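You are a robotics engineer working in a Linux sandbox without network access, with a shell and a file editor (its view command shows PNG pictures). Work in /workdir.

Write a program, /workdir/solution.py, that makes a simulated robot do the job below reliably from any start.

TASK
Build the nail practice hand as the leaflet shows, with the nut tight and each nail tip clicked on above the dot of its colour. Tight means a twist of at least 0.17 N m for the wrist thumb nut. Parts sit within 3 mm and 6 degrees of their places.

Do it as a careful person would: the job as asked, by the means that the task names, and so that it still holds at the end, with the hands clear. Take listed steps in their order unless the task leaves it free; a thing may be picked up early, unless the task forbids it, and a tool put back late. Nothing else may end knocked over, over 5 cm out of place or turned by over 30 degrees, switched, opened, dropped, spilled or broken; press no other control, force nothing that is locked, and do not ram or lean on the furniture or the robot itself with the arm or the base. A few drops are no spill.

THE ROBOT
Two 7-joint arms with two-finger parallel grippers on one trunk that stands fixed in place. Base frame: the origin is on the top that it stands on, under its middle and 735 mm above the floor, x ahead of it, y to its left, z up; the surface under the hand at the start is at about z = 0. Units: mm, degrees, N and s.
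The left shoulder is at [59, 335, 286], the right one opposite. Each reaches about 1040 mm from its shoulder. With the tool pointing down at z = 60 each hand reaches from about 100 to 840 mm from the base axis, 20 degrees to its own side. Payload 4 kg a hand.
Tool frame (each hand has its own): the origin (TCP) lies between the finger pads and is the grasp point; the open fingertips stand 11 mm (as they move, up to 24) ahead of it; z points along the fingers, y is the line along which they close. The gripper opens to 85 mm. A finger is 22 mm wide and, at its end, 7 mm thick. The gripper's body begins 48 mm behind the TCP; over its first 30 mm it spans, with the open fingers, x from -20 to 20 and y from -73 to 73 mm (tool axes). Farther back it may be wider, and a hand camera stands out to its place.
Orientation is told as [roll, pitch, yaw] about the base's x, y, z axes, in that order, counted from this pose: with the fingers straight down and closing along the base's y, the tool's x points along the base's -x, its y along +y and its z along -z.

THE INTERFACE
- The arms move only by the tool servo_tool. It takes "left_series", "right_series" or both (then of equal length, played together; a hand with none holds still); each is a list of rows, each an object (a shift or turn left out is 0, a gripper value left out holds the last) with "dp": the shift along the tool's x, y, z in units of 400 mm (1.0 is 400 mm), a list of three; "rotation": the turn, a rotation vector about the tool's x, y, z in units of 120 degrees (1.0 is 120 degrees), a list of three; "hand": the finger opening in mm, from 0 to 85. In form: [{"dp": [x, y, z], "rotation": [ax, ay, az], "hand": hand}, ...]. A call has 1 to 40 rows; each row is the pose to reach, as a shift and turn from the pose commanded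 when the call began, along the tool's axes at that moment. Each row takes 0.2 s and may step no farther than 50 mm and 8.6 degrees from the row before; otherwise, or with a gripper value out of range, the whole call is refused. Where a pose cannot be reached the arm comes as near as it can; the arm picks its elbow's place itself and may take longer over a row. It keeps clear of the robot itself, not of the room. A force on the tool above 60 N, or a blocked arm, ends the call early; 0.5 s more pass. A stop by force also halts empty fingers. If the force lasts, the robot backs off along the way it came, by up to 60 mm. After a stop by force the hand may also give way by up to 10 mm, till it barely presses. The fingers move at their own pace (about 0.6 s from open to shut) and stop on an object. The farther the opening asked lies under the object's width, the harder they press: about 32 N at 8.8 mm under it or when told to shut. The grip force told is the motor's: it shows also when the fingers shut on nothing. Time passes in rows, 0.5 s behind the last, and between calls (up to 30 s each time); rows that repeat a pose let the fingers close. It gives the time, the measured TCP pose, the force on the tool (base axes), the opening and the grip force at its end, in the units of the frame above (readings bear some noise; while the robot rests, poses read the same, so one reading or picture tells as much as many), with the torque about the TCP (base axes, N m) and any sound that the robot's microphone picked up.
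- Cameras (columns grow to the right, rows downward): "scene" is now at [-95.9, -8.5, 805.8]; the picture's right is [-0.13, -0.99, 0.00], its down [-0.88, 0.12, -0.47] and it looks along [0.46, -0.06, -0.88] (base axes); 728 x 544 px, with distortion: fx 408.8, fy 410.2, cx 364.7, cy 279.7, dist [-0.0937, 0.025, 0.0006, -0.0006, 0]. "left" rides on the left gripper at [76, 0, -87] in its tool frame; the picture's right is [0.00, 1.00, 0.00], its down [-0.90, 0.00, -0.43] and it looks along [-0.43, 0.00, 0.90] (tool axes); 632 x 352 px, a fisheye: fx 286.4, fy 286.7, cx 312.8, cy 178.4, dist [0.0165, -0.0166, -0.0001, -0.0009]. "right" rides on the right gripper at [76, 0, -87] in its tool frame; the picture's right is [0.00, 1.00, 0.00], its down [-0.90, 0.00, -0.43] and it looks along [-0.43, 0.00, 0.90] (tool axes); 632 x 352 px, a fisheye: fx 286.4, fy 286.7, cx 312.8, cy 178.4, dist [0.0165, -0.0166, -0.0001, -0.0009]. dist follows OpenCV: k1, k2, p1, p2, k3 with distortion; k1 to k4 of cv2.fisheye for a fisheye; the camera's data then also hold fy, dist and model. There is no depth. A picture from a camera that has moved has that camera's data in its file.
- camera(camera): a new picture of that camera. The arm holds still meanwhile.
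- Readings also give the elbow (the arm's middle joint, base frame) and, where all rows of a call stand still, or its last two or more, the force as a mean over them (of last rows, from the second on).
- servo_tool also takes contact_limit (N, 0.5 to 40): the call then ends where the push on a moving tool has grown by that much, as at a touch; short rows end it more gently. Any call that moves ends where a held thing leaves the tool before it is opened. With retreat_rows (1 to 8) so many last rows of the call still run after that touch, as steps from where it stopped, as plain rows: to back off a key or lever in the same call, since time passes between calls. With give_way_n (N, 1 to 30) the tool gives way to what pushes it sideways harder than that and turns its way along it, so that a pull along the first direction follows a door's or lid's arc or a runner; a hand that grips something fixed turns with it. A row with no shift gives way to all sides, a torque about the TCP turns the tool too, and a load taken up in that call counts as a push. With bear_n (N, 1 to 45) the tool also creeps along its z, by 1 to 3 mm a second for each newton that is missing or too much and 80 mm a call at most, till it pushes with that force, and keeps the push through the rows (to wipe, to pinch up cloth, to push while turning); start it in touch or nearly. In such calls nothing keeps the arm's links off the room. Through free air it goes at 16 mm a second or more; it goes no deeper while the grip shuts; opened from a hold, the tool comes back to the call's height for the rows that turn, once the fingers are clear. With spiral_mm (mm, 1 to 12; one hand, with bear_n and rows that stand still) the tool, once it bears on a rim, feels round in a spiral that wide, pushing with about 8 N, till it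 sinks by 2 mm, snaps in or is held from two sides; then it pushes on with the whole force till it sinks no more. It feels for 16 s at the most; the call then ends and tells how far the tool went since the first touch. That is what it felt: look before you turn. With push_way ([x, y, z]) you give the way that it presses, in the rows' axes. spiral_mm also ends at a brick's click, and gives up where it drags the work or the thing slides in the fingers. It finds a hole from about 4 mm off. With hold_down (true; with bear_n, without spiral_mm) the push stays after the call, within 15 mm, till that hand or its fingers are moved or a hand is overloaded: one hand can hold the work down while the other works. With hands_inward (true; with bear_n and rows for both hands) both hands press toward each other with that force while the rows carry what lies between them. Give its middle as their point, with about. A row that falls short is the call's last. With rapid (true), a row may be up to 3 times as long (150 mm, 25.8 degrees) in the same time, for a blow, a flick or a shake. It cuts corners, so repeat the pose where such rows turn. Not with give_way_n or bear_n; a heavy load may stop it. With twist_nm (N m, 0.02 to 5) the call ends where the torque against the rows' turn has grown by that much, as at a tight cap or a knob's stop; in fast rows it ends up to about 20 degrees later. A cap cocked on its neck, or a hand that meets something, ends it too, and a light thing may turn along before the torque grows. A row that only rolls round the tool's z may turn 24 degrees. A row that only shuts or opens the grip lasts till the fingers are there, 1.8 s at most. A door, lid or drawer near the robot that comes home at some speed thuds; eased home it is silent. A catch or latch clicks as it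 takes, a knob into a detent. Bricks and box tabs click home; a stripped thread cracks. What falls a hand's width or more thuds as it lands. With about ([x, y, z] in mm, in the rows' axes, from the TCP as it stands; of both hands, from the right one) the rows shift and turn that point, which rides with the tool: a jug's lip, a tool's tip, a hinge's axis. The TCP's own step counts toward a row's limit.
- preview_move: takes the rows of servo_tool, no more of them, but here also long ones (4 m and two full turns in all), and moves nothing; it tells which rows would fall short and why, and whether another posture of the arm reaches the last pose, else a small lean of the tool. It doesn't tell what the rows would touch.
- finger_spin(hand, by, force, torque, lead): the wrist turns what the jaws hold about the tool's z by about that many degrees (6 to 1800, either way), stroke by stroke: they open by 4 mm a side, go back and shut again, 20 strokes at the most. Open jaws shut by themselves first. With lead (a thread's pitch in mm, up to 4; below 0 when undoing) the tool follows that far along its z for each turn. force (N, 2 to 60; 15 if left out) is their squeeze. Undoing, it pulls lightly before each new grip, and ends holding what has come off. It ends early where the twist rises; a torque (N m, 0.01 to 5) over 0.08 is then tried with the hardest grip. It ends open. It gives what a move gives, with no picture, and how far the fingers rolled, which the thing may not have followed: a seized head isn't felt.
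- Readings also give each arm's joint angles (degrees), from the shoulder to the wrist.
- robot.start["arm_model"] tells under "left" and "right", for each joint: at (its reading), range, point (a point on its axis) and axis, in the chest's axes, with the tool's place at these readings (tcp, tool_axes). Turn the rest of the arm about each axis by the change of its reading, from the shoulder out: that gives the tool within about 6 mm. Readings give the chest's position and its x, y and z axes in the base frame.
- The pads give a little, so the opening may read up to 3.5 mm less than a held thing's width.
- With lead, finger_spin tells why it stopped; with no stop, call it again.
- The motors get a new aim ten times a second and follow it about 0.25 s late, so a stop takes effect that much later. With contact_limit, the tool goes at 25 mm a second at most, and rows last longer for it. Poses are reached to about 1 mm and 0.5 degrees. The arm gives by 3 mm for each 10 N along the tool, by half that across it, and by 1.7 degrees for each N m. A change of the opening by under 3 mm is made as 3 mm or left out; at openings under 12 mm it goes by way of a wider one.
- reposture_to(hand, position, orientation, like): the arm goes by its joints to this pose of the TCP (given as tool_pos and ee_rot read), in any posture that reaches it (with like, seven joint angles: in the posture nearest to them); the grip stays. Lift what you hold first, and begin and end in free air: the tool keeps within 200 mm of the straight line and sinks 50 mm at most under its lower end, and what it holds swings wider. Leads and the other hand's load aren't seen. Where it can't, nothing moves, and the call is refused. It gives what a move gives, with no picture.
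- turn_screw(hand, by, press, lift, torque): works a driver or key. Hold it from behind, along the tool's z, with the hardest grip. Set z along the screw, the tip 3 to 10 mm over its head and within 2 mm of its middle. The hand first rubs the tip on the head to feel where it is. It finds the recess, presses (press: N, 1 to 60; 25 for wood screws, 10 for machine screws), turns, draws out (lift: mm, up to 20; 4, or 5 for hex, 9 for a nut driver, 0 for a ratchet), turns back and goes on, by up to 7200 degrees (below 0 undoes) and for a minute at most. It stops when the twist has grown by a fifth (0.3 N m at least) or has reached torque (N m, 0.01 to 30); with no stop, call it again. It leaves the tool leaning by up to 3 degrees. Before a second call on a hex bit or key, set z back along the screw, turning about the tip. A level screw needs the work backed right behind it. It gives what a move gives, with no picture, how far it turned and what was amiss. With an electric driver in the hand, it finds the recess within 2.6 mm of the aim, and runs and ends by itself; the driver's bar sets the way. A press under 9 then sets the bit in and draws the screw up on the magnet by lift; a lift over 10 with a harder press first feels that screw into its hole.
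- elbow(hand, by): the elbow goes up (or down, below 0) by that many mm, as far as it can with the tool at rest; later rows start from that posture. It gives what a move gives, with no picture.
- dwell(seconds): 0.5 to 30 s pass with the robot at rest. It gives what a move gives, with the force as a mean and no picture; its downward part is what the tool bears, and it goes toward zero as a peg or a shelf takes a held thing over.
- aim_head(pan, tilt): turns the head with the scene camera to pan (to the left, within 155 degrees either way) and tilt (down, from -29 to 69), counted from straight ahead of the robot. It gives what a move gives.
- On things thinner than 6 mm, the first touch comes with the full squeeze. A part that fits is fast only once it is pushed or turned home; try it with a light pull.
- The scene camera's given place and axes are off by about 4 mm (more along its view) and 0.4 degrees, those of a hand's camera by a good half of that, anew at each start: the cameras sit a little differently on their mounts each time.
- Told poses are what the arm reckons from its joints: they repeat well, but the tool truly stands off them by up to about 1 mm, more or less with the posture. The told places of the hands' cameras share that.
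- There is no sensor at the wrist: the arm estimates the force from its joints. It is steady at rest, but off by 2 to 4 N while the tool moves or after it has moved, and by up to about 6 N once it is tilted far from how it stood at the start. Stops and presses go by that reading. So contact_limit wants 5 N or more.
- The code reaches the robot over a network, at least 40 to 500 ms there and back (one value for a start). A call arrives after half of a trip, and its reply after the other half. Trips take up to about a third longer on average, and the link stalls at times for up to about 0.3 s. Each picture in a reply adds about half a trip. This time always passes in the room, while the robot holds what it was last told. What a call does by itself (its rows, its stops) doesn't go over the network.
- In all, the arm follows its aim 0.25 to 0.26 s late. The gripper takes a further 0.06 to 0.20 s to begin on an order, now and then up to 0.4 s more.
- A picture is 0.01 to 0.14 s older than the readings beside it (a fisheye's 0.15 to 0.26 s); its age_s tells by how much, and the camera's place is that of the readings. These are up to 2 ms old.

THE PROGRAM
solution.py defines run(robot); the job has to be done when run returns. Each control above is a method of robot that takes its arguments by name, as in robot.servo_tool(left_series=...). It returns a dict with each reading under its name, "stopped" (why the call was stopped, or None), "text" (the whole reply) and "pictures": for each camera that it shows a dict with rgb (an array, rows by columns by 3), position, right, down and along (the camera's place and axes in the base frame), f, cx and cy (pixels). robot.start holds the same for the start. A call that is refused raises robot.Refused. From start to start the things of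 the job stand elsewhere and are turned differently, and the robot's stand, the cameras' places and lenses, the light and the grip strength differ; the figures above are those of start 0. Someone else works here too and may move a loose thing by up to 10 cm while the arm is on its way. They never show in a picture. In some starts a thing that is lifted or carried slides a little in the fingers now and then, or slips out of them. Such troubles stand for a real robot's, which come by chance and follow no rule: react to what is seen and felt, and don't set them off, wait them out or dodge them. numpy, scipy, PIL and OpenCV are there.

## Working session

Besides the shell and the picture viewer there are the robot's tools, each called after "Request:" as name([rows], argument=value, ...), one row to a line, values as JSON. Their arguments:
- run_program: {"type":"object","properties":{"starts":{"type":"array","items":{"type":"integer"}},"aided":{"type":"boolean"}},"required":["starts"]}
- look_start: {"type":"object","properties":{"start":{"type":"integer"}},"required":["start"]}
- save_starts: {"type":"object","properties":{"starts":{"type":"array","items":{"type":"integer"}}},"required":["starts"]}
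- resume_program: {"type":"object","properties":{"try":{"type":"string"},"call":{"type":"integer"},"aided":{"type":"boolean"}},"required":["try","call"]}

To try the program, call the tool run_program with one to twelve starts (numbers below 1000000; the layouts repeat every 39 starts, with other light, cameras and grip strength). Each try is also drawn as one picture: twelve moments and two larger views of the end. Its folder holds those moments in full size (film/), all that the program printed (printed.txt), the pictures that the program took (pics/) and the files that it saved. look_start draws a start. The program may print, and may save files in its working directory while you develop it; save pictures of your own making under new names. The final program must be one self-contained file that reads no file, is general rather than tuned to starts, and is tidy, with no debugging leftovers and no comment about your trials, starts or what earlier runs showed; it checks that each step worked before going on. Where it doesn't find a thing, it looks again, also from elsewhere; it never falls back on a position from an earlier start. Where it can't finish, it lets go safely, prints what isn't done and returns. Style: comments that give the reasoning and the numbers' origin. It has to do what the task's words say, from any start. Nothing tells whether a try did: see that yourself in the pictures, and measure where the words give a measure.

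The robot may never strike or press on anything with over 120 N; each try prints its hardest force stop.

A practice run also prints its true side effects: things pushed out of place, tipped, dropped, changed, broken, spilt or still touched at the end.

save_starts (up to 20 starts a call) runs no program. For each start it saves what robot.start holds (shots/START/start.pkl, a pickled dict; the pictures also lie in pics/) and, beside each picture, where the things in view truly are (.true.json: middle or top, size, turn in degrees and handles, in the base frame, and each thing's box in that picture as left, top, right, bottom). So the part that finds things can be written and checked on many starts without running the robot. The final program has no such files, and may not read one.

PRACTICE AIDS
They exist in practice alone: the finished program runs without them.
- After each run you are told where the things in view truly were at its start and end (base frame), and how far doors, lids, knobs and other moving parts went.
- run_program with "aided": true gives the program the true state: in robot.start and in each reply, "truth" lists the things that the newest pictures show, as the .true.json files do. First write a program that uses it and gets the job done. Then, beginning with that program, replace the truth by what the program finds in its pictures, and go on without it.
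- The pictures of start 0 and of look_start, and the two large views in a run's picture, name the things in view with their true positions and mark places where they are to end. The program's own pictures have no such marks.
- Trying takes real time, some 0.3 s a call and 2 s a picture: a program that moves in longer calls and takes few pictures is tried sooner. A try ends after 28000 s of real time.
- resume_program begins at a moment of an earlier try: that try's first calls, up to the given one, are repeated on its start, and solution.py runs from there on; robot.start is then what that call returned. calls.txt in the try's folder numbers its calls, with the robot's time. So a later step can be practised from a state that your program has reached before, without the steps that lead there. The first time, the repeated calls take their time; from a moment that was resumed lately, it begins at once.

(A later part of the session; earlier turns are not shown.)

View /workdir/tmp/a.png

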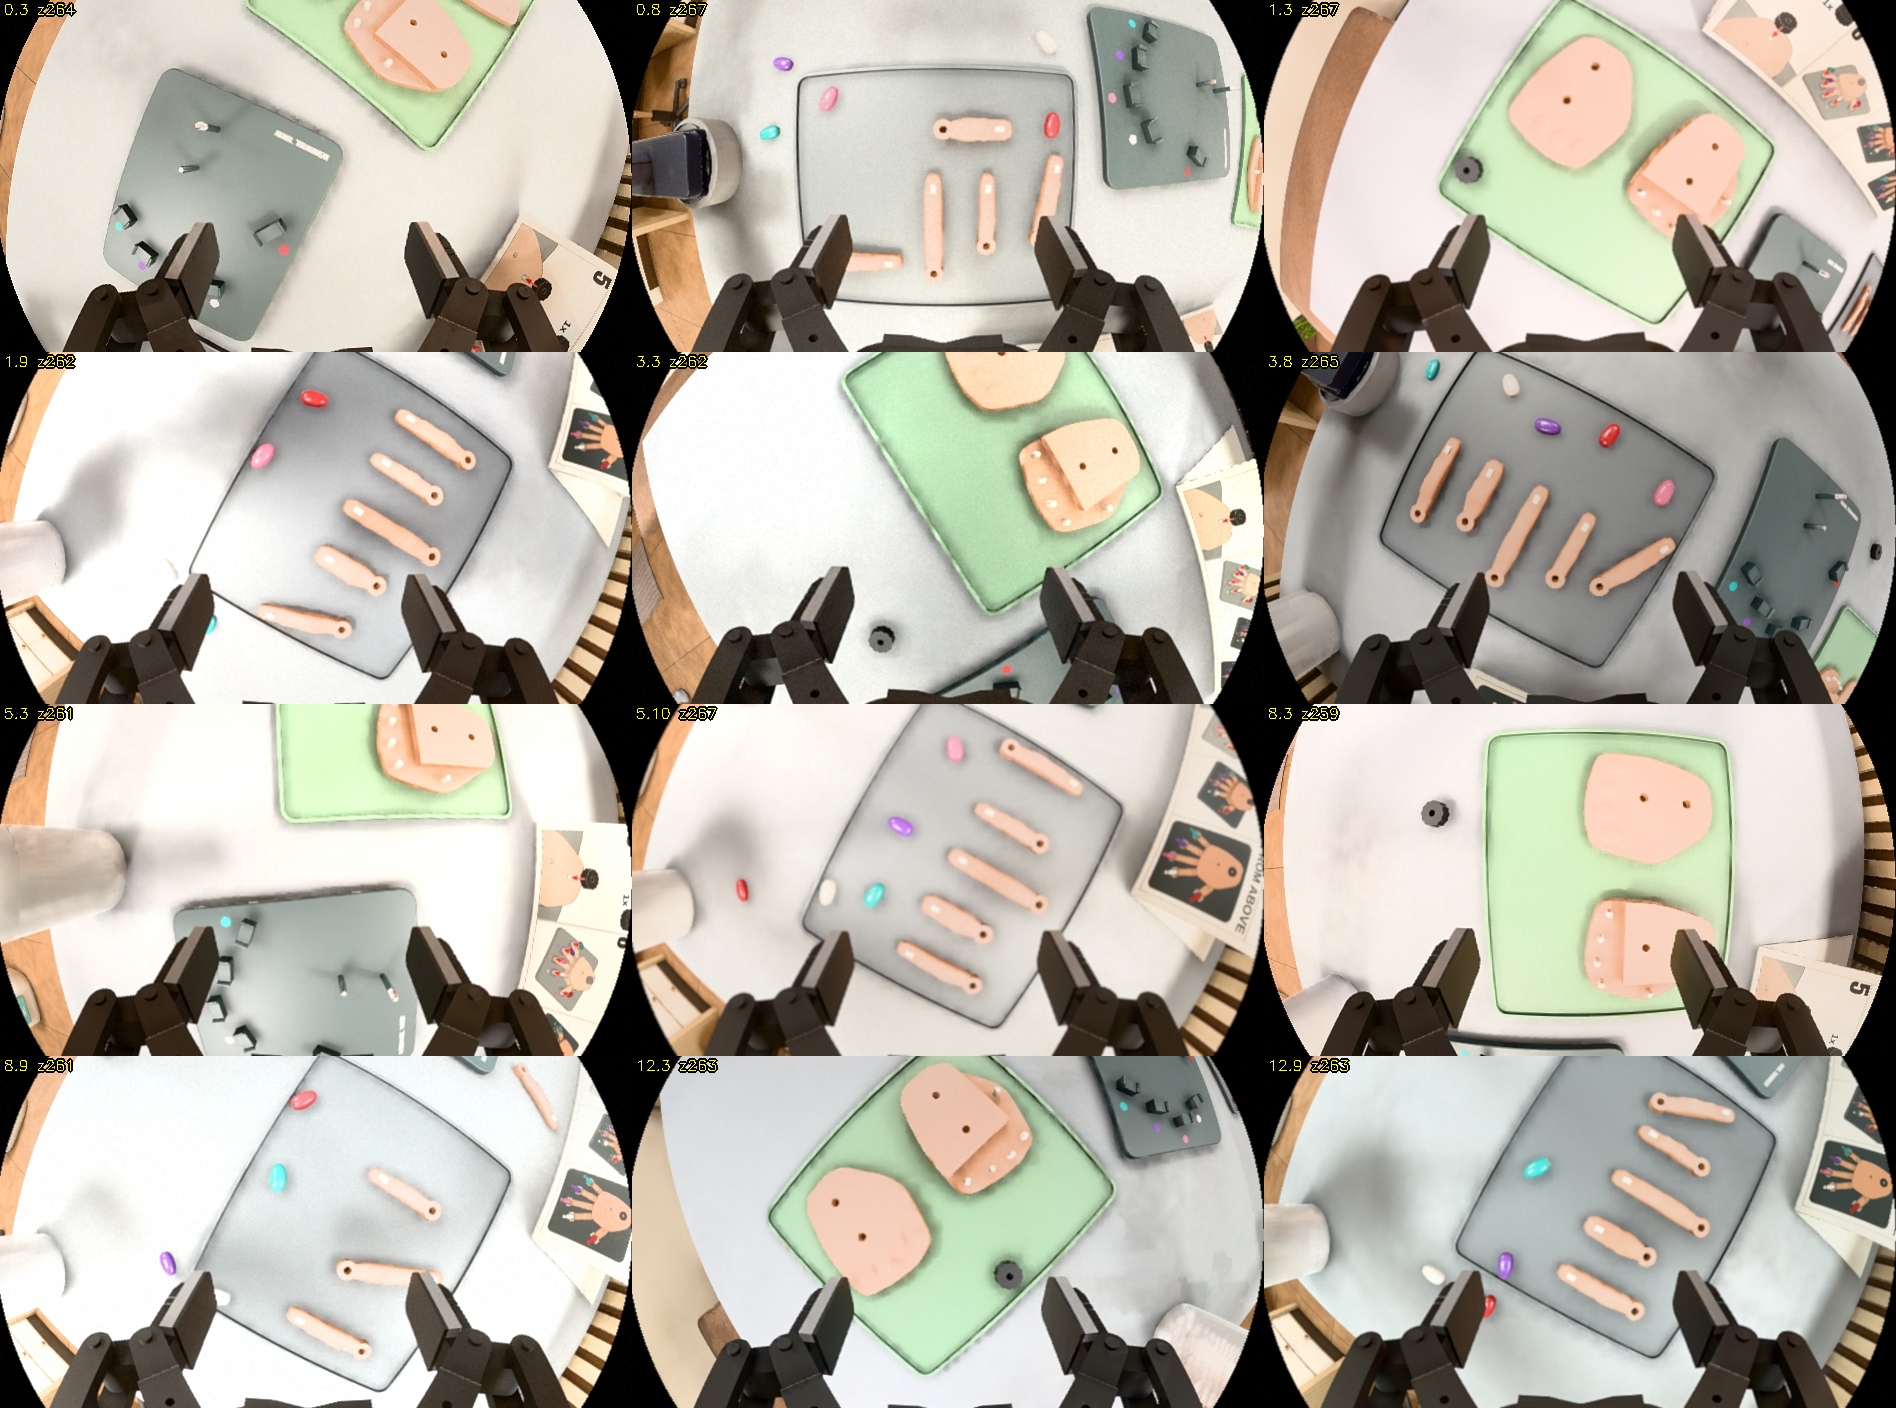

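```bash
cd /workdir && for d in runs/017*; do tail -n 3 $d/printed.txt | cut -c1-200; ls -la --time-style=full-iso $d | sed -n 4,6p; done; head -c 5000 runs/017_start8/printed.txt
```

```text
  peck (0, 0) 2 err [-0.4  0.1] z 1.9 [-0.8 -0.1 14.3] then z -1.4 [ 0.1  0.8 15.3] SNAP
  left teal tip [0.4 0.5 0.1 0.  0.  4.3] 0.93 0.91 T[234, 280] z37 yaw -112 tilt 0 wanted [233.2 278.9  36.5] yaw -117.1 tilt 0.0
calls 506 real 1536 cpu 34 t 842.8
-rw-r--r--  1 agent agent    11003 1970-01-01 00:00:00.000000000 +0000 calls.txt
drwxr-xr-x  2 agent agent     4096 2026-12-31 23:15:09.149566088 +0000 film
-rw-r--r--  1 agent agent  1678955 1970-01-01 00:00:00.000000000 +0000 film.png
== teal tip 533
TROUBLE stuck
calls 534 real 2357 cpu 64 t 1047.9
-rw-r--r--  1 agent agent    11641 1970-01-01 00:00:00.000000000 +0000 calls.txt
drwxr-xr-x  2 agent agent     4096 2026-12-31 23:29:47.541608081 +0000 film
-rw-r--r--  1 agent agent  1542474 1970-01-01 00:00:00.000000000 +0000 film.png
<run_path>.Trouble: stuck

calls 211 real 527 cpu 50 t 385.7
-rw-r--r--  1 agent agent     4451 1970-01-01 00:00:00.000000000 +0000 calls.txt
drwxr-xr-x  2 agent agent     4096 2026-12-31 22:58:11.113517420 +0000 film
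-rw-r--r--  1 agent agent  1600258 1970-01-01 00:00:00.000000000 +0000 film.png
  peck (0, 0) -1 err [-0.4  0.4] z 1.5 [0.8 1.5 5.7] then z 1.4 [1.4 1.7 8. ] 
  left teal tip [ 0.4  2.   0.  -0.  -0.  -7.3] 0.85 1.00 T[267, 300] z38 yaw -128 tilt 0 wanted [265.  298.9  36.5] yaw -114.8 tilt 0.0
calls 452 real 1906 cpu 31 t 903.7
-rw-r--r--  1 agent agent     9796 1970-01-01 00:00:00.000000000 +0000 calls.txt
drwxr-xr-x  2 agent agent     4096 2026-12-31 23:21:42.533584894 +0000 film
-rw-r--r--  1 agent agent  1603598 1970-01-01 00:00:00.000000000 +0000 film.png
== palm 4
 holds [('left', array([1., 0.]))]
mount left [ 1.3 -1.   3.2  0.   0.  -0.2  1.4 -0.2  0.1  0.3  0.   0.3 -0.2 -0.  -0.3  0.  -0.1  0.2 -0.1  0.1 -0.1]
located palm [443.5 434.6   4.4] yaw -89.3 tilt 0.0 0.76 1.00 0.48 T[442, 435] z4 yaw -89 tilt 0
  at grip [ 0.   0.3 -0.2  0.1  0.   0. ] [-0.9 -0.3  1.1]
  gripped 75.2 34.3 [ 0.1 -0.5 -0.   0.  -0.   0.4] 0.65
  rest [313.4 225.5  -0.7] yaw -89.1 tilt 0.0 0.88 0.57 T[313, 226] z0 yaw -89 tilt 0
  in hand [-0.5  0.3 -0.3] [-0.2  0.4 -0. ] 0.67 0.95 0.42 [359.7 237.9  69.8] yaw -89.0 tilt 0.5 T[359, 238] z69 yaw -89 tilt 0
  in hand [-0.4  0.3 -0.5] [-0.2  0.4  0. ] 0.67 0.95 0.42 [359.6 237.9  69.6] yaw -89.0 tilt 0.5 T[359, 238] z69 yaw -89 tilt 0
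  [35] servo_tool stopped in row 5 (left hand): the force on the tool changed by as much as was asked; the commanded pose now lies on the row's line, as far along as the tool got
  down 0.7 [ 0.1 -0.3  0.7  0.1  0.1  0.1] [ 0.4 -0.6  2.4] [-0.   0.   0.1]
  left palm [-0.   0.1  0.1  0.  -0.   0.2] 0.63 0.88 T[359, 238] z14 yaw -89 tilt 0 wanted [359.7 238.   14. ] yaw -89.1 tilt 0.0
== little finger 39
 holds [('right', array([0., 0.]))]
mount right [ 1.5  2.6  1.4 -0.  -0.2 -0.   2.9 -0.4 -0.1 -0.1 -0.  -0.2  0.2 -0.   0.  -0.1  0.1  0.1  0.1 -0.   0. ]
located little finger [403.3 -35.7   4.9] yaw -90.1 tilt 0.0 0.92 1.00 0.36 T[404, -36] z4 yaw -90 tilt 0
  at grip [ 0.2  1.1  0.3  0.3 -0.2 -0.3] [-1.7 -2.9  0.4]
  gripped 15.3 34.0 [ 0.1  1.2  0.  -0.   0.   0.3] 0.92
  rest [312.2 226.4   0.2] yaw -89.1 tilt 0.0 0.94 0.50 T[313, 226] z0 yaw -89 tilt 0
  base palm [-0.3  0.5  0.1  0.   0.   0.2] 0.75 0.39
  in hand [ 0.4 -0.3  0.1] [ 0.  -0.1 -0. ] 0.90 0.74 0.32 [293.1 289.2  70.2] yaw -115.6 tilt 0.2 T[294, 288] z69 yaw -116 tilt 0
  in hand [ 0.3 -0.4  0.3] [-0.1 -0.  -0.1] 0.91 0.74 0.31 [293.2 289.1  70.4] yaw -115.6 tilt 0.3 T[294, 288] z69 yaw -116 tilt 0
  down 0.8 [0.2 0.4 0.8 0.1 0.2 0. ] [-1.8  0.5  4.5] [ 0.  -0.2  0.2]
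  left little finger [-0.5  0.4  0.7 -0.   0.  -0. ] 0.82 1.00 T[293, 289] z26 yaw -115 tilt 0 wanted [292.6 289.   26. ] yaw -115.2 tilt 0.0
== finger 76
 holds [('right', array([157.,   0.]))]
located finger [499.6 168.    1.1] yaw 66.8 tilt 0.0 0.95 1.00 0.33 T[500, 168] z0 yaw 67 tilt 0
  at grip [ 0.3  0.1 -0.4  0.   0.   0.1] [-1.9 -1.2 -0.2]
  gripped 17.6 33.9 [ 0.2  0.3  0.  -0.  -0.  -0.1] 0.96
  rest [312.4 226.4   0. ] yaw -89.1 tilt 0.0 0.93 0.53 T[313, 226] z0 yaw -89 tilt 0
  base palm [-0.2  0.1  0.  -0.   0.  -0. ] 0.80 0.34
  in hand [-0.1 -0.7  0. ] [ 0.   0.  -0.2] 0.92 0.79 0.31 [280.8 198.8  70.5] yaw -68.3 tilt 0.1 T[282, 199] z69 yaw -68 tilt 0
  in hand [-0.3 -0.7  0.3] [-0.1  0.3 -0.2] 0.93 0.79 0.29 [281.  198.9  70.8] yaw -68.3 tilt 0.4 T[282, 199] z69 yaw -68 tilt 0
  [96] servo_tool stopped in row 6 (right hand): the force on the tool changed by as much as was asked; the commanded pose now lies on the row's line, as far along as the tool got
  down 1.3 [ 0.3  0.4  1.3 -0.   0.  -0.1] [-0.8 -0.8  1.7] [ 0.1 -0.2  0.1]
  left finger [-0.3  0.2  1.2 -0.   0.  -0.2] 0.78 1.00 T[281, 198] z26 yaw -68 tilt 0 wanted [280.5 197.9  26. ] yaw -68.2 tilt 0.0
== thumb 100
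 holds [('right', array([77., 10.]))]
located thumb [234.8  63.    0.8] yaw -12.7 tilt 0.0 0.93 1.00 0.33 T[235, 63] z0 yaw -13 tilt 0
  at grip [-0.2 -0.2 -0.3  0.1 -0.1  0.2] [-2.1 -0.3  1.2]
  gripped 21.6 33.8 [-0.2 -0.1  0.   0.  -0.   0.1] 0.90
  rest [312.5 226.6  -0.6] yaw -89.2 tilt 0.0 0.86 0.49 T[313, 226] z0 yaw -89 tilt 0
  base palm [-0.2 -0.1  0.6 -0.   0.   0. ] 0.85 0.51
  in hand [0.2 0.1 0.1] [-0.   0.4 -0.1] 0.70 0.74 0.43 [344.7 176.7  69.9] yaw -33.1 tilt 0.3 T[345, 177] z69 yaw -33 tilt 0
  in hand [-0.8  0.1  2. ] [ 0.1  2.1 -0.1] 0.73 0.75 0.38 [345.3 177.4  71.9] yaw -33.1 tilt 2.0 T[345, 177] z69 yaw -33 tilt 0
  [118] servo_tool stopped in row 6 (right hand): the force on the tool changed by as much as was asked; the commanded pose now lies on the row's line, as far along as the tool got
  down 0.8 [ 0.5  0.5  0.8  0.2 -0.1  0.1] [-1.4 -0.2  2.7] [ 0.2 -0.4  0.2]
  left thumb [ 0.2  0.7  1.2 -0.   0.   0.4] 0.62 0.97 T[345, 178] z26 yaw -33 tilt 0 wanted [344.5 177.5  26. ] yaw -33.3 tilt 0.0
== finger 122
 holds [('right', array([0., 0.]))]
located finger [ 410.1 -182.7    4.9] yaw -90.2 tilt 0.0 0.82 1.00 0.37 T[411, -183] z4 yaw -90 tilt 0
  at grip [ 0.1  0.1  0.5 -0.1  0.   0.1] [-0.6 -1.4  0.6]
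  gripped 17.6 34.0 [-0.   0.4  0.  -0.   0.   0.1] 0.96
  rest [312.3 226.5   0. ] yaw -89.1 tilt 0.0 0.93 0.41 T[313, 226] z0 yaw -89 tilt 0
  base palm [-0.3  0.5  0.3  0.   0.   0.3] 0.75 0.28
  in hand [ 0.6 -0.4  0.2] [-0.1 -0.3 -0.2] 0.82 0.80 0.42 [276.5 260.4  70.1] yaw -98.5 tilt 0.4 T[278, 260] z70 yaw -98 tilt 0
  in hand [-0.3 -0.4  1.7] [-0.7  0.8 -0.2] 0.84 0.80 0.35 [277.4 260.3  71.7] yaw -98.5 tilt 1.1 T[278, 260] z70 yaw -98 tilt 0
  down 0.8 [ 0.9  0.2  0.8  0.3  0.1 -0.1] [ 0.  -0.6  4.9] [ 0.2 -0.   0.3]
  left finger [ 0.9 -0.1  1.1  0. 
```

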